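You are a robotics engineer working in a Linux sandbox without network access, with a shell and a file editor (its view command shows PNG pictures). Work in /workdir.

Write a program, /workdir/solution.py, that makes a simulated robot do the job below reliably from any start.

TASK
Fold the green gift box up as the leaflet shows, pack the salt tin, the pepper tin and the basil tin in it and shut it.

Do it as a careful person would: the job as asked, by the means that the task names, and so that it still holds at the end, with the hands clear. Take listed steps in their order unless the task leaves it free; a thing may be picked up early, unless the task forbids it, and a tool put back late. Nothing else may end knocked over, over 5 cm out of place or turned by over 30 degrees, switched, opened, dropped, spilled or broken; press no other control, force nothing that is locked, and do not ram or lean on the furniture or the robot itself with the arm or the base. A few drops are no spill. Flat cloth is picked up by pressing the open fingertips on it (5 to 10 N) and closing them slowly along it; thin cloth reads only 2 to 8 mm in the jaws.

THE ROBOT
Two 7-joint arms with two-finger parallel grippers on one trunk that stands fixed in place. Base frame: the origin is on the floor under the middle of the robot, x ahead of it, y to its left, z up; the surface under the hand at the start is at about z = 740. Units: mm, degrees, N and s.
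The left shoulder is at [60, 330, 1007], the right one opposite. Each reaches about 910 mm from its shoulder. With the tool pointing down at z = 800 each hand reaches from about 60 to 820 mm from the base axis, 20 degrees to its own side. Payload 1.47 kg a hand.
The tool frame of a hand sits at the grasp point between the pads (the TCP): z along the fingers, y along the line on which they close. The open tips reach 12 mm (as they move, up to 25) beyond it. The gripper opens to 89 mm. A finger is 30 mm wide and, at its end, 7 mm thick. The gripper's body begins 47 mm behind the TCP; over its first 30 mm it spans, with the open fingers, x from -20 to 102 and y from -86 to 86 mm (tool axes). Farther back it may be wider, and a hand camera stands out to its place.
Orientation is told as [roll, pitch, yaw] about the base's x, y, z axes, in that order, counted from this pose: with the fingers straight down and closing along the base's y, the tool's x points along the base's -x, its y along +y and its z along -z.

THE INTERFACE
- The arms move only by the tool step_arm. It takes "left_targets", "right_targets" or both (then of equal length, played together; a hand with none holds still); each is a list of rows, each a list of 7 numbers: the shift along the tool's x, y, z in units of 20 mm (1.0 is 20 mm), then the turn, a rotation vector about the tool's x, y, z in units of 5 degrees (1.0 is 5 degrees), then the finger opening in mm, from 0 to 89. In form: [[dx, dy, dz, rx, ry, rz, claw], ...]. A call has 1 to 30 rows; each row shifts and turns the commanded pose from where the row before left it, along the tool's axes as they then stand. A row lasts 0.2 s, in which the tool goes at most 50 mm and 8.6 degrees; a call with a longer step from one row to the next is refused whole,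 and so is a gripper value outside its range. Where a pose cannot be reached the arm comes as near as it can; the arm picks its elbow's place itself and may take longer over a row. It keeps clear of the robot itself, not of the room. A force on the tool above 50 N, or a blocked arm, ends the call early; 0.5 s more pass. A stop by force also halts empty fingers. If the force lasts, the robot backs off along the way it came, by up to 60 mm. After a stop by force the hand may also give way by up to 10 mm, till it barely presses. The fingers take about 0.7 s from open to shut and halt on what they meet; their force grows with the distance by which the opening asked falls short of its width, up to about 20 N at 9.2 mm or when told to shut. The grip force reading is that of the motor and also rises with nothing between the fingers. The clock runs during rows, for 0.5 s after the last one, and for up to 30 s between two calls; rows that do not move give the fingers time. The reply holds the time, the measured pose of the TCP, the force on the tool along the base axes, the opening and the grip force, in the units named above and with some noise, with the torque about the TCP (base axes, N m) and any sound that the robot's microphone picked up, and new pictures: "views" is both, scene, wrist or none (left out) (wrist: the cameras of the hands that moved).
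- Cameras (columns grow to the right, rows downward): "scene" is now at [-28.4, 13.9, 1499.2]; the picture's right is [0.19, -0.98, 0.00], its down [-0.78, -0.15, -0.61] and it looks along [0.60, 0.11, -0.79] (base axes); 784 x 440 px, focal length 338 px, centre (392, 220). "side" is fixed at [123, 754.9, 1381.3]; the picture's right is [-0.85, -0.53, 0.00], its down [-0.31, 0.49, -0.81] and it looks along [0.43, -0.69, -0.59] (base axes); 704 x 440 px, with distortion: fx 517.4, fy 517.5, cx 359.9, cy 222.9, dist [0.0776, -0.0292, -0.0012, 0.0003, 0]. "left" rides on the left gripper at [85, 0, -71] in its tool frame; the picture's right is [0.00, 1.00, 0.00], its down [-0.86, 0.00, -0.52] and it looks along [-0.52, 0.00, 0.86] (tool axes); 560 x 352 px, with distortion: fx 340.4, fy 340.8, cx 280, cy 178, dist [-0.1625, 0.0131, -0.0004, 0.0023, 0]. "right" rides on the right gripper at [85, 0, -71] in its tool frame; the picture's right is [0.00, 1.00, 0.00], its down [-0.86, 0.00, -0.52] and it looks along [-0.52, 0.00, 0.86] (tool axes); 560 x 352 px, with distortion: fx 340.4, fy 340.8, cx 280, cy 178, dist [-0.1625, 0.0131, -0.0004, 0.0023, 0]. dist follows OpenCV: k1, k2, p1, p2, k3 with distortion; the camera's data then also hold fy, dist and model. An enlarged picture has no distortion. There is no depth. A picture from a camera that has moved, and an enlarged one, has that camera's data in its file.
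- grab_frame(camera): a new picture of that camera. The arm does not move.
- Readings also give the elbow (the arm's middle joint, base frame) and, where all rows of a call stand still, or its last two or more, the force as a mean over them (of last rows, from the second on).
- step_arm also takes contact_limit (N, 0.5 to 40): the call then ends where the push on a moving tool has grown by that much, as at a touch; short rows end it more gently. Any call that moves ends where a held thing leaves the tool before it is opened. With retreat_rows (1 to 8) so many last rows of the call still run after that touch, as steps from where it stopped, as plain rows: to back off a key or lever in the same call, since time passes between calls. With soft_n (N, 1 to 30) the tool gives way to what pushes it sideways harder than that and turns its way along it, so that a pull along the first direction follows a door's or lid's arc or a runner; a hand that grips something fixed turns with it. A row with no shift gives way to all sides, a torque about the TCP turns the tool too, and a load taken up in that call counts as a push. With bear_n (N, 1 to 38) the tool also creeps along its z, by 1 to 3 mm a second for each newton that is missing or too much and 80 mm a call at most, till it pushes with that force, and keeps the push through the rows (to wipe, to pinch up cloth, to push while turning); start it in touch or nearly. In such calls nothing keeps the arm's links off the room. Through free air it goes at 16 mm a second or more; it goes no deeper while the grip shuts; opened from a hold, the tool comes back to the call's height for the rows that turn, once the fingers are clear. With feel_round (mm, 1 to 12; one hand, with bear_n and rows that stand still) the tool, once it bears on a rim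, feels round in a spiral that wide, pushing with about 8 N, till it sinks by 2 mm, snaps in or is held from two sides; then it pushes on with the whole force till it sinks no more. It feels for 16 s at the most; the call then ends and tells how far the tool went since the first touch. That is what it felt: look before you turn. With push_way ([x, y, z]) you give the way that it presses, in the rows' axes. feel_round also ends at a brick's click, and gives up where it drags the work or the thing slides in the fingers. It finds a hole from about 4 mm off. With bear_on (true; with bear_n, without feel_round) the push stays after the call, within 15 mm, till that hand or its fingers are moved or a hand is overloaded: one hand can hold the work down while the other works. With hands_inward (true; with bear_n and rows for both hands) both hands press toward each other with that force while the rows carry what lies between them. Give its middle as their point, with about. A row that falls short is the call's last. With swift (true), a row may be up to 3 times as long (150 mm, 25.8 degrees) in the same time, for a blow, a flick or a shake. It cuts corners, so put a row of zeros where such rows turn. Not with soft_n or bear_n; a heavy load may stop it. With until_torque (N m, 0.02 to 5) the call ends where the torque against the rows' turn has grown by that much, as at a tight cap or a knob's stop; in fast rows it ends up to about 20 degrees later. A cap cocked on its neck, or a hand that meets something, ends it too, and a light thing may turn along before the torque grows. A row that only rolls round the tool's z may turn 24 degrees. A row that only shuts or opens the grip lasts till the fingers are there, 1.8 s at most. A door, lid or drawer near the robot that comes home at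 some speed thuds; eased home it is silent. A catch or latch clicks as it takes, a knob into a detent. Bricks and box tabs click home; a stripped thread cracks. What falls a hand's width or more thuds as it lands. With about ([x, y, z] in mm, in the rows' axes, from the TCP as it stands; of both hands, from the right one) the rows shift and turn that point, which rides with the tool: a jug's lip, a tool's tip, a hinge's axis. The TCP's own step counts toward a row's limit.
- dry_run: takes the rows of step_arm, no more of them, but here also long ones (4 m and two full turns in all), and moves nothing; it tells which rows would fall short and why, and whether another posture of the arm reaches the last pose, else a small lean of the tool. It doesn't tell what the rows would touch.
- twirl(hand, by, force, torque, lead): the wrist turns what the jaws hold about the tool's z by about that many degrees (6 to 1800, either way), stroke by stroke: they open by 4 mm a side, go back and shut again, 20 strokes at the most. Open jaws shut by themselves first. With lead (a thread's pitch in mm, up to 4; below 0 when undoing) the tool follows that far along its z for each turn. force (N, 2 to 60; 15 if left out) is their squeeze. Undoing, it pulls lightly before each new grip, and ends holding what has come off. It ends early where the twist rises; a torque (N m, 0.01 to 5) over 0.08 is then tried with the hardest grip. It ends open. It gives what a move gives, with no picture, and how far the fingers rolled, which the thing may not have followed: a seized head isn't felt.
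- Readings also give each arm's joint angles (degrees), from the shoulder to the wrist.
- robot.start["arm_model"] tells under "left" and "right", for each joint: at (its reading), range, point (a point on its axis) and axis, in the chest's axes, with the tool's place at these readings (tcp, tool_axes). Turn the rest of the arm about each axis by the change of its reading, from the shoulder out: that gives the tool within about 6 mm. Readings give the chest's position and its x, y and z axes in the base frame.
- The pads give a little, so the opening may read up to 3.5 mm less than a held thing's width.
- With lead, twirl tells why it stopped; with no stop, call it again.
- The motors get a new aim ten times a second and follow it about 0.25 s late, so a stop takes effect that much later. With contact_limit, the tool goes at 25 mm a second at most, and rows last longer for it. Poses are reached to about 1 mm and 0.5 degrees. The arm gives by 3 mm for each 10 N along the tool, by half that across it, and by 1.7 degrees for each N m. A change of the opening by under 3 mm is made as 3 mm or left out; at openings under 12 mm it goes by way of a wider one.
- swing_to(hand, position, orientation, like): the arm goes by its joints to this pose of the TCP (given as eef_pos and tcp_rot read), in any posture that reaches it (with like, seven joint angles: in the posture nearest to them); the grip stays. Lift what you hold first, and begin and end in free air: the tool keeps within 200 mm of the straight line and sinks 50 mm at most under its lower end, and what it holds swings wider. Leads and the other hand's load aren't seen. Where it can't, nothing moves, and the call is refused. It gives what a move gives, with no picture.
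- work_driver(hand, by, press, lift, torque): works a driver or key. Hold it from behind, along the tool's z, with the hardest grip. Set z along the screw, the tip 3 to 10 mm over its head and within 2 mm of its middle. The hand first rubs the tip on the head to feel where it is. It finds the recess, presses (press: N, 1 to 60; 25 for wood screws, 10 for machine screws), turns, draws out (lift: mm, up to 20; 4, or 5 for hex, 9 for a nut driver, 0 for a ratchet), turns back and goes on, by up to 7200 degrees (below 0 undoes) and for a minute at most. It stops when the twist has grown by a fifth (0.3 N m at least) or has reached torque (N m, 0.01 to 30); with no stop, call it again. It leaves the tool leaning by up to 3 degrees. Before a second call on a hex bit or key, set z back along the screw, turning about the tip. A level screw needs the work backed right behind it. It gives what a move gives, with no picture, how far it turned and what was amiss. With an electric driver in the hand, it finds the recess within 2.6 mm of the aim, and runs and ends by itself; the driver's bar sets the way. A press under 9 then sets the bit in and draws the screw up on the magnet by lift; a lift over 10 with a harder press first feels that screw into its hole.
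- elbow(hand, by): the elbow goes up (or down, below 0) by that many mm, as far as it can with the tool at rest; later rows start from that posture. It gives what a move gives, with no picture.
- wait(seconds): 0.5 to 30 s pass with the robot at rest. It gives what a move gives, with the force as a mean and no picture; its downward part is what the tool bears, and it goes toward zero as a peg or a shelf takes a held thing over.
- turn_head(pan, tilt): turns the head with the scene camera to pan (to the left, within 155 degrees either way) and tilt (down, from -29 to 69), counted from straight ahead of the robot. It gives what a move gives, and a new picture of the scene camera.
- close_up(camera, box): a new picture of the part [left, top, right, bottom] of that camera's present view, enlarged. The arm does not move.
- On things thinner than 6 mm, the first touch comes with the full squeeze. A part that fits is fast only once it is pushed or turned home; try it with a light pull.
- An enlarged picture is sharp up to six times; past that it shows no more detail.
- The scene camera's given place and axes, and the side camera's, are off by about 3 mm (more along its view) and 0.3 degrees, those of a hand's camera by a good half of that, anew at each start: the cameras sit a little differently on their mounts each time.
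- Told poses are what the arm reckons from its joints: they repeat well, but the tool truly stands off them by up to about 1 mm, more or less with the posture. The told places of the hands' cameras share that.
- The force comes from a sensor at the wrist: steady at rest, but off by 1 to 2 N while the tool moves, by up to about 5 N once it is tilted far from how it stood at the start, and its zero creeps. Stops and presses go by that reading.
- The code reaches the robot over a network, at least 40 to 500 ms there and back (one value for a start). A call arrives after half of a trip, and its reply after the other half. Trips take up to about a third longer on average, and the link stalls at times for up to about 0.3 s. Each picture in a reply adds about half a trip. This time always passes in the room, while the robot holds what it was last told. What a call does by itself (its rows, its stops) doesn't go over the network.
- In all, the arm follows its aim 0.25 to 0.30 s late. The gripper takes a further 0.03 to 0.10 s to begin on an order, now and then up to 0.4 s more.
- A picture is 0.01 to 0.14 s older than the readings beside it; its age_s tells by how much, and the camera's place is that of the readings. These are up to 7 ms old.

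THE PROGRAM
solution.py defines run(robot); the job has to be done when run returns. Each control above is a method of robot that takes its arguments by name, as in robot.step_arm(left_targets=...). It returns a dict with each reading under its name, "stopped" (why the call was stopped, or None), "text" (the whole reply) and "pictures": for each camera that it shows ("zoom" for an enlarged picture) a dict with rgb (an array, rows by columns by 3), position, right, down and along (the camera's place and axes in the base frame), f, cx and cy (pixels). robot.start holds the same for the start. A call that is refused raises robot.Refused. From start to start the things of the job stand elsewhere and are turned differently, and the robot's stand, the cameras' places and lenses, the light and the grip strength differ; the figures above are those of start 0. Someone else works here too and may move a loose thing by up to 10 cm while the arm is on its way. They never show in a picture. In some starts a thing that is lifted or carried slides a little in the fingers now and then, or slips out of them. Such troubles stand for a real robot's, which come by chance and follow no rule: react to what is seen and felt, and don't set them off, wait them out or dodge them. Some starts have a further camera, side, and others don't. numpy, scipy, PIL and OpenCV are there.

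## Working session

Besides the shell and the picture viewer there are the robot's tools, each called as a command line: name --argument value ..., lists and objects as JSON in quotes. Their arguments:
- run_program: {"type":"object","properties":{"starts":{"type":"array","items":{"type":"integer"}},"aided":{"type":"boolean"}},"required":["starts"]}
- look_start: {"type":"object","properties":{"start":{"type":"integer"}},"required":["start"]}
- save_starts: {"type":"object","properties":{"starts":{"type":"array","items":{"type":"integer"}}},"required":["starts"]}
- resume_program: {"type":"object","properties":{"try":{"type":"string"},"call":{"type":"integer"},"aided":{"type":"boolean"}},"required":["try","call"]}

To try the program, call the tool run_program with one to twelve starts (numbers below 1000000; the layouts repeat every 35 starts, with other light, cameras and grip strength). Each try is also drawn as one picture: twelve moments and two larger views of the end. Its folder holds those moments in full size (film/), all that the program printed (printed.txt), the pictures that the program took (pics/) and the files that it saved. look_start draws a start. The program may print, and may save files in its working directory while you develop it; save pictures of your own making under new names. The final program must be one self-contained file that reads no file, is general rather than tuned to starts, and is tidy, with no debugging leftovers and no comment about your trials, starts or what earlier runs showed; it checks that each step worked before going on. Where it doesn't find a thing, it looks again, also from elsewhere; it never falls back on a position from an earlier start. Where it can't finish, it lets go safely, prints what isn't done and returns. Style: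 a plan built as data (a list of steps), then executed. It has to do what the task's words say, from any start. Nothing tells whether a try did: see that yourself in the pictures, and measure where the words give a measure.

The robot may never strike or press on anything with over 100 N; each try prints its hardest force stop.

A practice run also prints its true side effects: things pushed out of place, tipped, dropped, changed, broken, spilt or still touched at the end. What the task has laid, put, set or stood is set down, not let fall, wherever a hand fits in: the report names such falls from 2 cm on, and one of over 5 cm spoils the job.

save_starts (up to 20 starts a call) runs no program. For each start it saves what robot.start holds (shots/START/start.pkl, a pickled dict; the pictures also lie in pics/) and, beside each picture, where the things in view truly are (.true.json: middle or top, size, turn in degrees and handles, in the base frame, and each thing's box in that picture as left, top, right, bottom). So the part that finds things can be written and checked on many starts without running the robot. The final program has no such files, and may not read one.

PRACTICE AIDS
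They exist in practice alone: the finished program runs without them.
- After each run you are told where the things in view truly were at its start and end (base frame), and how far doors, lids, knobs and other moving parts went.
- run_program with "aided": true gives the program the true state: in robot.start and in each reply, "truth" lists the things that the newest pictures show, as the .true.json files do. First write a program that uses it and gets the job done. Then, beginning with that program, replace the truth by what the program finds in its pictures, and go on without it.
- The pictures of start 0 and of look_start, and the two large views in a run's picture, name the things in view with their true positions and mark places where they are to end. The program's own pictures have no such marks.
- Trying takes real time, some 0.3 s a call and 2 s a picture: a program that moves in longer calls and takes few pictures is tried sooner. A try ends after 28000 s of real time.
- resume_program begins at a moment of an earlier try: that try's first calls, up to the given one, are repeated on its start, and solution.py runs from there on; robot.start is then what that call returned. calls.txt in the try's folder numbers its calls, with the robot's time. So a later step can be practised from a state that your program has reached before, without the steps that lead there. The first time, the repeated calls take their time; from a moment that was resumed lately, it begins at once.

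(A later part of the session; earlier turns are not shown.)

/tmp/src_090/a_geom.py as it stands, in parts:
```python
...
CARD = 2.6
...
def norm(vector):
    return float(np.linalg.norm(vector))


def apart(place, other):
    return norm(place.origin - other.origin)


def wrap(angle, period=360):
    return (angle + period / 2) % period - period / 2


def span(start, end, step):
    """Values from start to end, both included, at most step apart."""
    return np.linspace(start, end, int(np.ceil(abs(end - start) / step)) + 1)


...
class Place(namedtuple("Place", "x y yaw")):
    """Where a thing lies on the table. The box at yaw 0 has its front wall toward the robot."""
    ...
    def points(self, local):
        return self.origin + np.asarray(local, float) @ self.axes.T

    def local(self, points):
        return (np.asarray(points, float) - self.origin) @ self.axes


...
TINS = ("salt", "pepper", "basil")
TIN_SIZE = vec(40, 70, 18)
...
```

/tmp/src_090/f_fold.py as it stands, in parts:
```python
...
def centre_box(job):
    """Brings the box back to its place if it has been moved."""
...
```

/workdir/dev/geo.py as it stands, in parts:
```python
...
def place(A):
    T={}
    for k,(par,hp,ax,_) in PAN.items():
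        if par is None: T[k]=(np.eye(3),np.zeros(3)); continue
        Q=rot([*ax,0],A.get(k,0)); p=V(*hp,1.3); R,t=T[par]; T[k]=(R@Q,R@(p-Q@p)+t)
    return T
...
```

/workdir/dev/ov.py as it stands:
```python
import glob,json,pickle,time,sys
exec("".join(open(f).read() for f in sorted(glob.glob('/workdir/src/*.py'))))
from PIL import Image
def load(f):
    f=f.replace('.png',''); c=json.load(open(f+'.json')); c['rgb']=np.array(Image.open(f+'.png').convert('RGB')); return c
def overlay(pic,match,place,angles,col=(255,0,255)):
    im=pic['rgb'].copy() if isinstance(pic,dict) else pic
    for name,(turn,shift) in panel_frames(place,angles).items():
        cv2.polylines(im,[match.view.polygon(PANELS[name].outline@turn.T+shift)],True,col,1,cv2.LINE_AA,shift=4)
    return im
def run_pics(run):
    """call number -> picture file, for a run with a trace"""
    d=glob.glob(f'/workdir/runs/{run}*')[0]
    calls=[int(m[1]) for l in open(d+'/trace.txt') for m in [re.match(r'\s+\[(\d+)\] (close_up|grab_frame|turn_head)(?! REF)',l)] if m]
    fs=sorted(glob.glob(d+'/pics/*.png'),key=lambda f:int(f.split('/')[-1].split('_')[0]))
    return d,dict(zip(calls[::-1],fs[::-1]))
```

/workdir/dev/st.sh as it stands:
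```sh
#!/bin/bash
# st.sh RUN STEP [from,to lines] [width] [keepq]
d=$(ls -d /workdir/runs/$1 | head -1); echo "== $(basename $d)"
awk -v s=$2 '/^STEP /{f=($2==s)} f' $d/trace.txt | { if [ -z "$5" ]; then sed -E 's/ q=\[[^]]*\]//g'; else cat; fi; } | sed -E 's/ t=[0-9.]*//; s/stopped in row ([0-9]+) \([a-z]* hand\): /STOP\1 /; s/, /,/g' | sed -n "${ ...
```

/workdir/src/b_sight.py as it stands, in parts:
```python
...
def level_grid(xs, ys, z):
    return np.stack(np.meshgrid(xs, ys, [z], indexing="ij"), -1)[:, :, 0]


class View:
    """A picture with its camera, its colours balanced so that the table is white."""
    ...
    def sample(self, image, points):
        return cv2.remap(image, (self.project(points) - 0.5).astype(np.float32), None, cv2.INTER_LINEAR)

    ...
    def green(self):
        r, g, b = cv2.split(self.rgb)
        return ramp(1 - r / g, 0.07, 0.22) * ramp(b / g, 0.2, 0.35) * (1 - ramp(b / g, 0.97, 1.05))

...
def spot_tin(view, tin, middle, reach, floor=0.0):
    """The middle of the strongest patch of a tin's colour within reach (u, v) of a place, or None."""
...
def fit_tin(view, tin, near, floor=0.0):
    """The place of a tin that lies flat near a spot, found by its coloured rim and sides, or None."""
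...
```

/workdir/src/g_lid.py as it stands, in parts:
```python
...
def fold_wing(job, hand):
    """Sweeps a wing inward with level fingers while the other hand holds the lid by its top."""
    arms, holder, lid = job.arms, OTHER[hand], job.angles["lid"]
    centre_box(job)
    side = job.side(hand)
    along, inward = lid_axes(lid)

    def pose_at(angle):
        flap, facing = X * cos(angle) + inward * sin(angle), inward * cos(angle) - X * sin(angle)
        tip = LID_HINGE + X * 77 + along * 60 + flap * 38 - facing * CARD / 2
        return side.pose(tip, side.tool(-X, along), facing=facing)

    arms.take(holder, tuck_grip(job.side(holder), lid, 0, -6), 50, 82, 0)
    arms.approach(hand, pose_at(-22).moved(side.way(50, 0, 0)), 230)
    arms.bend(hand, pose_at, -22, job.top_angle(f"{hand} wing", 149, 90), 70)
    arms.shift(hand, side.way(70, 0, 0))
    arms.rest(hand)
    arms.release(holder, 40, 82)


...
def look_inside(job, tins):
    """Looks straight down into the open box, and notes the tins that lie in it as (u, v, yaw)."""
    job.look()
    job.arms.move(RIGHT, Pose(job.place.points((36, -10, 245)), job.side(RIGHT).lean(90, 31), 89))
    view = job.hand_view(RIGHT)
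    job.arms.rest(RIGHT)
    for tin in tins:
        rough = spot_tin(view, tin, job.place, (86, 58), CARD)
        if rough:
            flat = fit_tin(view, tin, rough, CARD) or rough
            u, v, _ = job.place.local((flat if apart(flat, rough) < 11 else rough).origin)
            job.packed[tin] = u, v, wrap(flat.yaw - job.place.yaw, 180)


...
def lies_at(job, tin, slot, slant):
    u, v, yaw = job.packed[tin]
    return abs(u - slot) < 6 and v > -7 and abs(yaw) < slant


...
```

```bash
cd /workdir; cat > dev/top.py <<'E'
exec(open('/workdir/dev/ov.py').read())
E=[]
for run in sys.argv[1:]:
  for d in sorted(glob.glob(f'/workdir/runs/{run}*')):
    L=[]
    for l in open(d+'/trace.txt'):
        if l.startswith('LOOK'): pl=Place(*eval(re.search(r'\] (\[[^]]*\])',l)[1]))
        if l.startswith('INSIDE'): L.append((l,pl))
    k=0
    for f in sorted(glob.glob(d+'/pics/*_right.png'),key=lambda f:int(f.split('/')[-1].split('_')[0])):
        pic=load(f)
        if pic['along'][2]>-0.99 or pic['position'][2]<1050: continue
        if k>=len(L): break
        v=View(pic); l,pl=L[k]; k+=1
        out=[]; tr={m[0]:(eval(m[1]),int(m[2]),float(m[3])) for m in re.findall(r'(\w+)=[^/]*/(\[[^]]*\])y(-?\d+)t(\S+)',l)}
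        for tin in TINS:
            r=spot_tin(v,tin,pl,(86,58),CARD); p=r and fit_tin(v,tin,r,CARD)
            if bool(r)!=(tin in tr): print(d[-11:],f[-14:],tin,'MISMATCH',r and pl.local(r.origin).round())
            if r and tin in tr:
                t,y,tilt=tr[tin]; er=pl.local(r.origin)[:2]-t[:2]; ep=p and pl.local(p.origin)[:2]-t[:2]
                flat=tilt==0 and t[2]<13
                if flat and p: E.append((*er,*ep,apart(p,r)))
                if not flat or not p or apart(p,r)>7 or norm(ep)>4: print(d[-11:],f[-14:],tin,'true',t,y,tilt,'rough err',er.round(),'fit err',p and (ep.round(),round(wrap(p.yaw-pl.yaw-y,180))),p and round(apart(p,r)))
E=np.array(E); print(len(E),E.mean(0).round(1),E.std(0).round(1),abs(E).max(0).round(1))
E
python3 dev/top.py 083 084 085 086 087 088 089 090
```

```text
083_start52 /605_right.png pepper true [40.1, 3.3, 12.0] 0 0.0 rough err [ 6. -8.] fit err (array([ 1., -1.]), 2) 9
084_start52 /445_right.png salt true [-45.2, -10.2, 12.0] 4 180.0 rough err [0. 2.] fit err (array([ 0., -2.]), 0) 4
084_start52 /465_right.png salt true [-51.9, 3.9, 12.0] 4 180.0 rough err [ 0. -0.] fit err (array([ 1., -1.]), 0) 1
084_start52 /495_right.png salt true [-55.9, 4.0, 12.0] -2 180.0 rough err [ 0. -1.] fit err (array([ 0., -0.]), 1) 0
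084_start52 /495_right.png pepper true [1.8, -12.0, 20.0] -44 152.0 rough err [ 2. -1.] fit err (array([ 2., -2.]), 0) 0
084_start52 /515_right.png salt true [-56.9, 5.0, 12.0] -2 180.0 rough err [ 0. -1.] fit err (array([ 0., -2.]), 1) 0
084_start52 /515_right.png pepper true [29.0, 0.5, 12.0] -44 180.0 rough err [ 2. -1.] fit err (array([ 1., -2.]), 1) 1
084_start52 /534_right.png salt true [-56.9, 5.0, 12.0] -2 180.0 rough err [ 0. -1.] fit err (array([ 1., -1.]), 1) 0
084_start52 /534_right.png pepper true [41.0, 2.3, 12.0] -43 180.0 rough err [ 2. -2.] fit err (array([ 1., -2.]), -1) 1
084_start52 /554_right.png salt true [-56.9, 4.0, 12.0] -2 180.0 rough err [ 1. -0.] fit err (array([ 1., -1.]), 2) 1
084_start52 /554_right.png pepper true [40.0, 2.3, 12.0] -43 180.0 rough err [ 3. -2.] fit err (array([ 3., -2.]), 0) 1
084_start52 /574_right.png salt true [-56.9, 4.0, 12.0] -2 180.0 rough err [ 0. -0.] fit err (array([ 1., -1.]), 0) 1
084_start52 /574_right.png pepper true [41.0, 2.3, 12.0] -43 180.0 rough err [ 2. -2.] fit err (array([ 2., -2.]), -2) 0
085_start52 /501_right.png salt true [-50.0, 1.1, 12.0] 0 0.0 rough err [ -1. -30.] fit err None None
085_start52 /501_right.png basil true [-44.2, 12.2, 30.0] 3 0.0 rough err [3. 3.] fit err (array([-1.,  0.]), -3) 5
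085_start52 /532_right.png salt true [-50.0, 1.1, 12.0] 0 0.0 rough err [ -6. -22.] fit err None None
085_start52 /532_right.png basil true [-37.2, 12.4, 30.0] 18 0.0 rough err [3. 3.] fit err (array([-0.,  3.]), -1) 4
085_start52 /551_right.png salt true [-50.0, 2.1, 12.0] 0 0.0 rough err [ -3. -31.] fit err None None
085_start52 /551_right.png pepper true [38.0, 2.7, 12.0] 1 0.0 rough err [ 4. -8.] fit err (array([ 3., -1.]), -1) 7
085_start52 /551_right.png basil true [-34.2, 12.4, 30.0] 25 0.0 rough err [3. 2.] fit err (array([-1.,  2.]), -2) 4
086_start52 /445_right.png salt true [-57.3, -14.0, 23.0] 12 90.0 rough err [-5.  0.] fit err (array([-16.,  -3.]), 0) 12
086_start52 /464_right.png salt true [9.1, 7.8, 23.0] 14 90.0 rough err [ 2. -0.] fit err (array([-9., -1.]), 0) 11
086_start52 /483_right.png salt true [8.1, 4.9, 23.0] 12 90.0 rough err [ 3. -0.] fit err (array([13.,  3.]), 0) 11
087_start52 /445_right.png salt true [-46.2, -11.2, 12.0] 3 180.0 rough err [1. 4.] fit err (array([ 1., -1.]), -3) 5
087_start52 /465_right.png salt true [-55.9, 4.0, 12.0] 3 180.0 rough err [-0. -0.] fit err (array([ 0., -1.]), 1) 1
087_start52 /495_right.png salt true [-55.9, 4.0, 12.0] 3 180.0 rough err [0. 0.] fit err (array([ 0., -0.]), 0) 0
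087_start52 /495_right.png pepper true [56.8, -12.0, 40.0] 10 53.0 rough err [ 16. -20.] fit err (array([ 3., -3.]), 11) 22
087_start52 /515_right.png salt true [-56.9, 4.0, 12.0] 3 180.0 rough err [ 1. -1.] fit err (array([ 1., -1.]), 1) 1
087_start52 /534_right.png salt true [-56.9, 4.0, 12.0] 3 180.0 rough err [ 1. -1.] fit err (array([ 2., -1.]), 1) 1
087_start52 /563_right.png salt true [-56.9, 4.0, 12.0] 3 180.0 rough err [ 1. -1.] fit err (array([ 1., -2.]), 1) 0
087_start52 /563_right.png pepper true [50.1, 5.1, 12.0] -8 0.0 rough err [14. 14.] fit err None None
087_start52 /563_right.png basil true [38.7, -14.7, 30.0] -4 0.0 rough err [-2.  5.] fit err (array([4., 2.]), 0) 6
087_start52 /582_right.png salt true [-56.9, 4.0, 12.0] 3 180.0 rough err [ 1. -1.] fit err (array([ 1., -1.]), 1) 1
087_start52 /582_right.png pepper true [50.1, 5.1, 12.0] -8 0.0 rough err [15. -2.] fit err (array([ 3., -1.]), 0) 13
087_start52 /582_right.png basil true [14.9, -7.3, 22.0] -8 38.0 rough err [15. -2.] fit err (array([1., 0.]), 2) 14
087_start52 /601_right.png salt true [-58.9, 4.0, 12.0] 0 180.0 rough err [0. 0.] fit err (array([1., 0.]), -1) 0
087_start52 /621_right.png salt true [-58.9, 4.0, 12.0] 0 180.0 rough err [ 1. -0.] fit err (array([ 1., -0.]), -1) 0
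087_start52 /641_right.png salt true [-58.9, 4.0, 12.0] 0 180.0 rough err [ 0. -0.] fit err (array([ 0., -0.]), -1) 0
087_start52 /660_right.png salt true [-43.0, 2.8, 12.0] 0 180.0 rough err [1. 0.] fit err (array([ 2., -0.]), -1) 1
088_start52 /595_right.png basil true [-2.1, -5.0, 30.0] 36 0.0 rough err [3. 1.] fit err (array([0., 2.]), -2) 3
089_start52 /752_right.png salt true [-41.9, 3.5, 12.0] 0 0.0 rough err [ 7. -4.] fit err (array([ 1., -0.]), 1) 7
089_start52 /752_right.png pepper true [41.2, 4.6, 12.0] 5 0.0 rough err [ 9. -6.] fit err (array([ 1., -1.]), 1) 9
090_start70 /491_right.png salt true [-53.0, 5.0, 12.0] -1 0.0 rough err [ 6. -1.] fit err (array([-1., -1.]), 0) 8
090_start70 /568_right.png pepper true [43.0, 5.0, 12.0] 0 0.0 rough err [ 6. -5.] fit err (array([-1., -1.]), 0) 8
090_start71 /577_right.png pepper true [53.0, 4.0, 12.0] 0 0.0 rough err [-2. -9.] fit err (array([-1., -1.]), 0) 8
090_start73 /593_right.png pepper true [43.0, 4.0, 12.0] 0 0.0 rough err [ 5. -7.] fit err (array([-2., -1.]), 0) 9
090_start77 /497_right.png salt true [-55.0, 3.0, 12.0] 0 0.0 rough err [ 9. -6.] fit err (array([1., 1.]), 0) 11
090_start77 /534_right.png salt true [-55.0, 3.0, 12.0] 0 0.0 rough err [ 8. -6.] fit err (array([1., 1.]), 0) 10
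090_start77 /554_right.png pepper true [40.0, 3.0, 12.0] -1 0.0 rough err [ 9. -7.] fit err (array([ 3., -0.]), 1) 9
090_start77 /573_right.png pepper true [40.0, 3.0, 12.0] -1 0.0 rough err [ 9. -1.] fit err (array([1., 0.]), 1) 8
090_start82 /609_right.png salt true [-43.0, 2.0, 12.0] 0 0.0 rough err [ 6. -2.] fit err (array([1., 2.]), 0) 7
090_start83 /463_right.png salt true [-55.1, 4.0, 12.0] 0 0.0 rough err [ 7. -6.] fit err (array([1., 0.]), 0) 9
090_start83 /570_right.png pepper true [37.9, 4.7, 12.0] 1 0.0 rough err [10. -8.] fit err (array([ 3., -3.]), 0) 9
090_start83 /590_right.png salt true [-44.1, 4.2, 12.0] 0 0.0 rough err [ 7. -5.] fit err (array([ 2., -0.]), -2) 7
090_start83 /590_right.png pepper true [37.9, 4.7, 12.0] 1 0.0 rough err [ 11. -10.] fit err (array([ 3., -2.]), 0) 11
090_start85 /608_right.png pepper true [41.0, 4.0, 12.0] 0 0.0 rough err [ 7. -6.] fit err (array([ 0., -1.]), 0) 8
090_start85 /628_right.png pepper true [41.0, 4.0, 12.0] 0 0.0 rough err [ 8. -5.] fit err (array([ 0., -1.]), 0) 9
090_start85 /628_right.png basil true [1.0, 2.0, 12.0] 0 0.0 rough err [10.  2.] fit err (array([-0., -1.]), 0) 10
090_start86 /443_right.png salt true [-24.0, -1.3, 12.0] 0 0.0 rough err [ 1. -9.] fit err (array([-1.,  1.]), 0) 10
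090_start86 /463_right.png salt true [59.9, 16.1, 12.0] 0 0.0 rough err [ -6. -11.] fit err (array([-2.,  1.]), 0) 13
090_start86 /483_right.png salt true [-44.5, 17.4, 12.0] 0 0.0 rough err [ 8. -9.] fit err (array([-1.,  1.]), 1) 13
090_start86 /503_right.png salt true [-59.5, 15.2, 12.0] 0 0.0 rough err [14. -6.] fit err (array([-1.,  1.]), 0) 16
090_start86 /522_right.png salt true [-59.8, 16.2, 12.0] -1 0.0 rough err [13. -7.] fit err (array([-1.,  0.]), 2) 15
090_start86 /542_right.png salt true [-59.1, 15.4, 12.0] 0 0.0 rough err [11. -8.] fit err (array([-1.,  1.]), 0) 15
090_start87 /548_right.png pepper true [25.0, 1.0, 12.0] 0 0.0 rough err [-0. -8.] fit err (array([ 1., -1.]), 0) 7
090_start87 /568_right.png salt true [-53.0, 4.0, 12.0] -1 0.0 rough err [10. -2.] fit err (array([ 0., -1.]), 0) 10
090_start87 /625_right.png salt true [-53.0, 4.0, 12.0] -1 0.0 rough err [ 8. -3.] fit err (array([ 1., -2.]), 1) 7
090_start87 /625_right.png pepper true [39.0, 3.0, 12.0] 0 0.0 rough err [12. -9.] fit err (array([ 2., -0.]), 1) 14
090_start87 /644_right.png salt true [-53.0, 4.0, 12.0] -1 0.0 rough err [10. -3.] fit err (array([ 1., -1.]), 1) 9
090_start87 /644_right.png pepper true [30.0, 11.0, 12.0] 0 0.0 rough err [ 9. -9.] fit err (array([ 1., -1.]), 0) 11
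090_start87 /683_right.png pepper true [38.0, 5.0, 12.0] 0 0.0 rough err [ 7. -6.] fit err (array([ 1., -1.]), 0) 8
090_start87 /683_right.png basil true [-3.0, 3.0, 12.0] -1 0.0 rough err [10. -1.] fit err (array([ 2., -1.]), 1) 8
090_start89 /504_right.png salt true [-52.0, 3.0, 12.0] 0 0.0 rough err [ 8. -2.] fit err (array([1., 1.]), 0) 8
090_start89 /535_right.png salt true [-52.0, 3.0, 12.0] 0 0.0 rough err [ 9. -2.] fit err (array([-0.,  1.]), 0) 10
090_start89 /554_right.png salt true [-52.0, 3.0, 12.0] 0 0.0 rough err [ 8. -1.] fit err (array([0., 0.]), 0) 8
090_start89 /554_right.png pepper true [53.0, 4.0, 12.0] 0 0.0 rough err [ 6. -6.] fit err (array([ 1., -0.]), 0) 7
090_start89 /584_right.png salt true [-52.0, 3.0, 12.0] 0 0.0 rough err [ 6. -0.] fit err (array([-1.,  1.]), 1) 7
090_start89 /611_right.png salt true [-52.0, 3.0, 12.0] 0 0.0 rough err [ 9. -0.] fit err (array([-1.,  1.]), -1) 10
090_start89 /611_right.png pepper true [39.0, 3.0, 12.0] 0 0.0 rough err [ 7. -7.] fit err (array([ 1., -0.]), 0) 9
090_start89 /631_right.png pepper true [41.0, 2.0, 12.0] 0 0.0 rough err [10. -2.] fit err (array([1., 0.]), 0) 9
090_start89 /631_right.png basil true [1.0, -0.0, 12.0] 0 0.0 rough err [8. 5.] fit err (array([1., 1.]), 0) 8
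283 [ 3.  -2.7  0.5 -0.3  4.7] [3.6 2.6 1.3 0.8 2.7] [15.2 10.9  3.9  2.6 15.9]
```

```bash
cd /workdir; python3 - <<'E'
s=open('dev/top.py').read()
s=s.replace("                if flat and p: E.append((*er,*ep,apart(p,r)))\n","                G=p and v.sample(v.green(),p.points(level_grid(span(-18,18,2),span(-33,33,2),CARD+18))).mean()\n                if flat and p: E.append((*er,*ep,apart(p,r),G))\n")
s=s.replace("if not flat or not p or apart(p,r)>7 or norm(ep)>4:","if tilt not in (0,180) or t[2]>13 or not p or G>0.1 or norm(ep)>4:").replace("p and round(apart(p,r)))","p and round(apart(p,r)),'G',p and round(G,2))").replace(".round(1)",".round(2)")
open('dev/top.py','w').write(s)
E
python3 dev/top.py 083 084 085 086 087 088 089 090
```

```text
084_start52 /495_right.png pepper true [1.8, -12.0, 20.0] -44 152.0 rough err [ 2. -1.] fit err (array([ 2., -2.]), 0) 0 G 0.0
085_start52 /501_right.png salt true [-50.0, 1.1, 12.0] 0 0.0 rough err [ -1. -30.] fit err None None G None
085_start52 /501_right.png basil true [-44.2, 12.2, 30.0] 3 0.0 rough err [3. 3.] fit err (array([-1.,  0.]), -3) 5 G 0.0
085_start52 /532_right.png salt true [-50.0, 1.1, 12.0] 0 0.0 rough err [ -6. -22.] fit err None None G None
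085_start52 /532_right.png basil true [-37.2, 12.4, 30.0] 18 0.0 rough err [3. 3.] fit err (array([-0.,  3.]), -1) 4 G 0.0
085_start52 /551_right.png salt true [-50.0, 2.1, 12.0] 0 0.0 rough err [ -3. -31.] fit err None None G None
085_start52 /551_right.png basil true [-34.2, 12.4, 30.0] 25 0.0 rough err [3. 2.] fit err (array([-1.,  2.]), -2) 4 G 0.0
086_start52 /445_right.png salt true [-57.3, -14.0, 23.0] 12 90.0 rough err [-5.  0.] fit err (array([-16.,  -3.]), 0) 12 G 0.53
086_start52 /464_right.png salt true [9.1, 7.8, 23.0] 14 90.0 rough err [ 2. -0.] fit err (array([-9., -1.]), 0) 11 G 0.49
086_start52 /483_right.png salt true [8.1, 4.9, 23.0] 12 90.0 rough err [ 3. -0.] fit err (array([13.,  3.]), 0) 11 G 0.5
087_start52 /495_right.png pepper true [56.8, -12.0, 40.0] 10 53.0 rough err [ 16. -20.] fit err (array([ 3., -3.]), 11) 22 G 0.02
087_start52 /563_right.png pepper true [50.1, 5.1, 12.0] -8 0.0 rough err [14. 14.] fit err None None G None
087_start52 /563_right.png basil true [38.7, -14.7, 30.0] -4 0.0 rough err [-2.  5.] fit err (array([4., 2.]), 0) 6 G 0.0
087_start52 /582_right.png basil true [14.9, -7.3, 22.0] -8 38.0 rough err [15. -2.] fit err (array([1., 0.]), 2) 14 G 0.0
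088_start52 /595_right.png basil true [-2.1, -5.0, 30.0] 36 0.0 rough err [3. 1.] fit err (array([0., 2.]), -2) 3 G 0.0
090_start83 /570_right.png pepper true [37.9, 4.7, 12.0] 1 0.0 rough err [10. -8.] fit err (array([ 3., -3.]), 0) 9 G 0.0
283 [ 2.99 -2.73  0.5  -0.31  4.7   0.  ] [3.56 2.6  1.33 0.82 2.72 0.  ] [1.518e+01 1.095e+01 3.870e+00 2.580e+00 1.591e+01 1.000e-02]
```

```bash
cd /workdir; python3 - <<'E'
p='src/g_lid.py'; s=open(p).read()
s=s.replace('''            u, v, _ = job.place.local((flat if apart(flat, rough) < 11 else rough).origin)
''','''            top = flat.points(level_grid(span(-18, 18, 2), span(-33, 33, 2), CARD + TIN_SIZE[2]))
            on_edge = view.sample(view.green(), top).mean() > 0.25
            u, v, _ = job.place.local((rough if on_edge else flat).origin)
''')
s=s.replace('''        return
    u, v, yaw = job.packed[tin]
    askew''','''        return
    centre_box(job)
    u, v, yaw = job.packed[tin]
    askew''')
open(p,'w').write(s)
E
awk '/STEP 1 /{f=1} /STEP 3 /{f=0} f' runs/090_start74/trace.txt | cut -c1-330; cat runs/090_start74/printed.txt; grep -n "^ *\(1[0-9]\|2[0-9]\)\b" runs/090_start74/calls.txt | cut -c1-200
```

```text
STEP 1 move tins out of the way (call 12) table=[344.0, 494.0, -296.0]
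  [13] t=19.2 pick_tin/approach R p=[575, -214, 940] F=[-1, 0, 0] g=60.1 q=[-48, 32, 73, 104, -32, 70, -93]  |  @516,43,57
  [14] t=20.5 pick_tin/approach R p=[574, -213, 867] F=[0, -1, 0] g=60.1 q=[-44, 36, 66, 110, -38, 60, -89]  |  @516,43,57
  [15] t=21.7 hand_view/wait L p=[440, 340, 1020] F=[0, 0, 0] g=88.7 R p=[574, -213, 867] F=[0, 0, 0] g=60.1  |  @516,43,57
  [16] grab_frame
TIN pepper [570.5, -216.7, 127.0] err=[0.5, -0.7, 0.0]
  [17] t=23.6 take/approach R p=[570, -216, 797] F=[0, 0, 0] g=60.1 q=[-40, 42, 59, 113, -46, 53, -84]  |  @516,43,57
  [18] t=25.5 take/slide_on R p=[570, -216, 767] F=[0, 0, 0] g=60.1 q=[-38, 44, 55, 113, -49, 50, -82]  |  @516,43,57
  [19] t=27.0 slide_on/grip R p=[570, -216, 767] F=[0, 0, 0] g=40.0 q=[-38, 44, 55, 113, -49, 50, -82]  |  @516,43,57
  [20] t=28.3 slide_on/wait L p=[440, 340, 1020] F=[0, 0, 0] g=88.7 R p=[570, -216, 767] F=[0, 0, 0] g=40.0  |  @516,43,57
  [21] t=29.6 park_tin/pick_tin R p=[570, -217, 802] F=[0, 0, -1] g=40.0 q=[-40, 41, 59, 113, -45, 53, -85]  |  @516,43,57
  [22] t=31.8 make_room/park_tin R p=[576, -246, 802] F=[-1, 0, 0] g=40.0 q=[-48, 48, 66, 112, -53, 58, -136]  |  @516,43,57
  [23] t=32.8 park_tin/set_down R p=[576, -246, 786] F=[0, 0, -1] g=40.0 q=[-47, 49, 64, 112, -54, 57, -136]  |  @516,43,57
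  [24] t=35.5 set_down/touch_down R p=[577, -245, 767] F=[0, 0, 0] g=40.0 q=[-46, 51, 63, 112, -57, 56, -135] stopped in row 9 (right hand): the force on the tool changed |  @516,43,57
  [25] t=37.1 set_down/grip R p=[577, -246, 767] F=[0, 0, 0] g=60.1 q=[-46, 51, 63, 112, -57, 56, -134]  |  @516,43,57
  [26] t=38.5 park_tin/set_down R p=[576, -246, 792] F=[0, 0, 0] g=60.1 q=[-48, 49, 66, 112, -54, 58, -136]  |  @516,43,57
  [27] t=39.6 park_tin/lift R p=[576, -246, 860] F=[0, 0, 0] g=60.1 q=[-52, 43, 73, 110, -47, 64, -140]  |  @516,43,57
  [28] t=40.9 approach/lift R p=[576, -246, 941] F=[0, 0, 0] g=60.1 q=[-56, 39, 81, 105, -40, 73, -143]  |  @516,43,57
  [29] t=44.9 pick_tin/approach R p=[448, -218, 940] F=[0, 0, 0] g=60.1 q=[-102, 21, 122, 132, -20, 61, -26]  |  @516,43,57
  [30] t=46.1 pick_tin/approach R p=[448, -217, 868] F=[0, 0, 0] g=60.1 q=[-97, 10, 113, 139, -13, 46, -33]  |  @516,43,57
  [31] t=47.3 hand_view/wait L p=[440, 340, 1020] F=[0, 0, 0] g=88.7 R p=[448, -218, 867] F=[0, 0, 0] g=60.1  |  @516,43,57
  [32] grab_frame
TIN basil [443.4, -220.3, 58.0] err=[-0.6, -0.3, 0.0]
  [33] t=49.0 take/approach R p=[442, -220, 797] F=[-1, 0, 0] g=60.1 q=[-97, -12, 115, 143, 20, 34, -57]  |  @516,43,57
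  [34] t=51.0 take/slide_on R p=[442, -221, 767] F=[0, 0, 0] g=60.1 q=[-105, -18, 124, 143, 31, 31, -65]  |  @516,43,57
  [35] t=52.5 slide_on/grip R p=[442, -220, 767] F=[0, 0, 0] g=40.0 q=[-105, -18, 124, 143, 31, 31, -65]  |  @516,43,57
  [36] t=53.7 slide_on/wait L p=[440, 340, 1020] F=[0, 0, 0] g=88.7 R p=[442, -220, 767] F=[-1, 0, 0] g=40.0  |  @516,43,57
  [37] t=55.1 park_tin/pick_tin R p=[442, -220, 802] F=[0, 0, -1] g=40.0 q=[-94, -11, 112, 143, 19, 34, -56]  |  @516,43,57
  [38] t=59.0 make_room/park_tin R p=[442, -236, 802] F=[0, 0, 0] g=40.0 q=[-110, -6, 125, 144, 9, 33, -173]  |  @516,43,57
  [39] t=60.0 park_tin/set_down R p=[443, -236, 787] F=[0, 0, -1] g=40.0 q=[-118, -9, 134, 144, 12, 30, -175]  |  @516,43,57
  [40] t=62.6 set_down/touch_down R p=[443, -236, 767] F=[0, 0, 0] g=40.0 q=[-134, -11, 149, 145, 13, 27, -175] stopped in row 8 (right hand): the force on the tool changed |  @516,43,57
  [41] t=64.1 set_down/grip R p=[443, -236, 767] F=[0, 0, 0] g=60.1 q=[-134, -11, 149, 145, 13, 27, -175]  |  @516,43,57
  [42] t=65.5 park_tin/set_down R p=[442, -237, 792] F=[0, 0, 0] g=60.1 q=[-131, -6, 146, 145, 7, 31, -171]  |  @516,43,57
  [43] t=66.6 park_tin/lift R p=[442, -236, 860] F=[0, -1, 0] g=60.1 q=[-128, 6, 142, 142, -6, 43, -162]  |  @516,43,57
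  [44] t=68.2 rest/lift R p=[442, -237, 1020] F=[0, 0, 0] g=60.1 q=[-124, 21, 143, 125, -13, 73, -155]  |  @516,43,57
  [45] t=70.3 rest R p=[439, -341, 1020] F=[-1, 0, 0] g=60.1 q=[-139, 24, 144, 127, -14, 73, -119]  |  @516,43,57
  [46] t=71.9 rest R p=[440, -340, 1020] F=[0, 0, 0] g=60.1 q=[-107, 43, 124, 125, -35, 84, -100]  |  @516,43,57
  [47] close_up
LOOK [47] [521.5, 45.8, 57.0] err=[5.5, 2.8, 0.1]  0.2s
  [48] close_up
  [49] close_up
TIN salt [464.0, 360.2, 99.0] err=[6.0, 3.2, 0.0]
  [50] close_up
TIN pepper [581.4, -241.8, 0.0] err=[4.4, 3.2, 0.0]
  [51] close_up
TIN basil [446.6, -232.9, 0.0] err=[5.6, 2.1, 0.0]
STEP 2 turn the blank square (call 51) table=[344.0, 494.0, -296.0]
  [52] t=77.3 shift_blank L p=[435, 203, 794] F=[0, 0, 0] g=0.0 q=[-55, 18, 71, 142, -29, 36, -75] R p=[616, -113, 795] F=[0, 0, 0] g=0.0 q=[-18, 50, 51, 94, -44, 59, -68]  |  @516,43,57
  [53] t=80.3 shift_blank/touch_down L p=[435, 204, 764] F=[0, 0, 0] g=0.0 q=[-45, 22, 60, 142, -37, 33, -69] stopped in row 8 (left hand): the force on the tool changed  |  @516,43,57
  [54] t=83.3 shift_blank/touch_down R p=[616, -114, 764] F=[-1, 0, 0] g=0.0 q=[-17, 52, 49, 94, -46, 56, -67] stopped in row 8 (right hand): the force on the tool changed |  @516,43,57
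  [55] t=85.5 shift_blank L p=[453, 158, 764] F=[0, 0, 0] g=0.0 q=[-34, 27, 56, 135, -40, 36, -63] R p=[625, -125, 764] F=[-1, 0, 2] g=0.0 q=[-17, 53, 48, 92, -46, 56, -69] stopped in row 8 (left hand): the force on the tool passed i |  @534,16,59^1/0
  [56] t=87.5 let_go L p=[453, 158, 849] F=[0, 0, -1] g=0.0 q=[-55, 14, 79, 134, -20, 45, -77]  |  @534,16,59^1/0
  [57] t=89.4 let_go R p=[625, -126, 850] F=[0, 0, 0] g=0.0 q=[-20, 45, 53, 91, -39, 64, -72]  |  @534,16,59^1/0
  [58] t=91.2 rest/lift L p=[453, 157, 1021] F=[0, 0, 0] g=0.0 q=[-85, 23, 118, 117, -21, 75, -74]  |  @534,16,59^1/0
  [59] t=92.9 rest L p=[439, 340, 1020] F=[0, 0, 0] g=0.0 q=[-104, 46, 123, 125, -38, 86, -98]  |  @534,16,59^1/0
  [60] t=93.9 rest L p=[440, 340, 1020] F=[0, 0, 0] g=0.0 q=[-102, 48, 122, 124, -39, 87, -96]  |  @534,16,59^1/0
  [61] t=95.7 rest/lift R p=[624, -126, 1020] F=[0, -1, 0] g=0.0 q=[-18, 37, 59, 73, -31, 86, -78]  |  @534,16,59^1/0
  [62] t=98.1 rest R p=[439, -340, 1020] F=[0, 0, 0] g=0.0 q=[-112, 38, 126, 126, -30, 80, -104]  |  @534,16,59^1/0
  [63] t=99.1 rest R p=[440, -340, 1020] F=[0, 0, 0] g=0.0 q=[-107, 42, 124, 125, -34, 83, -100]  |  @534,16,59^1/0
  [64] close_up
LOOK [64] [539.4, 18.6, 58.8] err=[5.4, 2.6, -0.2]  0.4s
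  [65] t=103.5 shift_blank L p=[450, 173, 794] F=[0, 0, 0] g=0.0 q=[-51, 29, 72, 136, -43, 42, -62] R p=[638, -138, 794] F=[0, 0, 0] g=0.0 q=[-20, 52, 52, 90, -45, 61, -71]  |  @534,16,59^1/0
  [66] t=106.4 shift_blank/touch_down L p=[450, 173, 764] F=[0, 0, 0] g=0.0 q=[-44, 32, 64, 136, -48, 39, -58] stopped in row 8 (left hand): the force on the tool changed  |  @534,16,59^1/0
  [67] t=109.5 shift_blank/touch_down R p=[638, -139, 764] F=[-1, 0, 0] g=0.0 q=[-19, 55, 49, 90, -47, 58, -71] stopped in row 8 (right hand): the force on the tool changed |  @534,16,59^1/0
  [68] t=115.6 shift_blank L p=[564, 194, 764] F=[-2, 1, 3] g=0.0 q=[-40, 51, 62, 112, -57, 55, -122] R p=[418, -105, 764] F=[0, -4, 4] g=0.0 q=[-21, 23, 51, 137, -35, 33, 1]  |  @490,49,3^1/0
  [69] t=116.9 shift_blank L p=[564, 194, 844] F=[0, 0, 0] g=0.0 q=[-46, 45, 72, 111, -49, 63, -126] R p=[418, -104, 843] F=[-1, 0, 0] g=0.0 q=[-42, 8, 74, 136, -12, 42, -15]  |  @489,50,2^1/0
  [70] t=118.6 rest/lift L p=[564, 195, 1021] F=[0, 0, 0] g=0.0 q=[-51, 35, 87, 96, -36, 83, -134]  |  @489,50,2^1/0
  [71] t=120.7 rest L p=[440, 340, 1020] F=[0, 0, 0] g=0.0 q=[-108, 42, 124, 125, -34, 83, -101]  |  @489,50,2^1/0
  [72] t=121.7 rest L p=[440, 340, 1020] F=[0, 0, 0] g=0.0 q=[-106, 44, 123, 125, -35, 84, -100]  |  @489,50,2^1/0
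  [73] t=123.5 rest/lift R p=[418, -104, 1020] F=[0, 0, 0] g=0.0 q=[-34, -22, 57, 119, 19, 74, -40]  |  @489,50,2^1/0
  [74] t=127.1 rest R p=[440, -340, 1019] F=[-1, 0, 0] g=0.0 q=[-25, -20, 20, 127, 7, 72, -138]  |  @489,50,2^1/0
  [75] t=130.3 rest R p=[440, -340, 1020] F=[0, 0, 0] g=0.0 q=[-107, 43, 124, 125, -35, 83, -100]  |  @489,50,2^1/0
  [76] close_up
LOOK [76] [495.2, 52.6, 2.2] err=[6.2, 2.6, 0.2]  0.3s
Trouble in 'turn the blank square': stopped in row 8 (left hand): the force on the tool passed its limit at 50 N (the readings are from after the stop); the commanded pose is now the measured one
ok 589
10:10 15.8 s close_up
11:11 16.3 s close_up
12:12 16.9 s close_up
13:13 19.2 s step_arm
14:14 20.5 s step_arm
15:15 21.7 s wait
16:16 21.9 s grab_frame
17:17 23.6 s step_arm
18:18 25.5 s step_arm
19:19 27.0 s step_arm
20:20 28.3 s wait
21:21 29.6 s step_arm
22:22 31.8 s step_arm
23:23 32.8 s step_arm
24:24 35.5 s step_arm
25:25 37.1 s step_arm
26:26 38.5 s step_arm
27:27 39.6 s step_arm
28:28 40.9 s step_arm
29:29 44.9 s step_arm
```

```bash
cd /workdir; dev/st.sh runs/090_start84 10 1,200 250; cat runs/090_start84/printed.txt
```

```text
== 
Trouble in 'fold the left side up and latch it': the left wall's tabs did not click
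ok 619ls: cannot access '/workdir/runs/runs/090_start84': No such file or directory
basename: missing operand
Try 'basename --help' for more information.
awk: fatal: cannot open file `/trace.txt' for reading: No such file or directory
```

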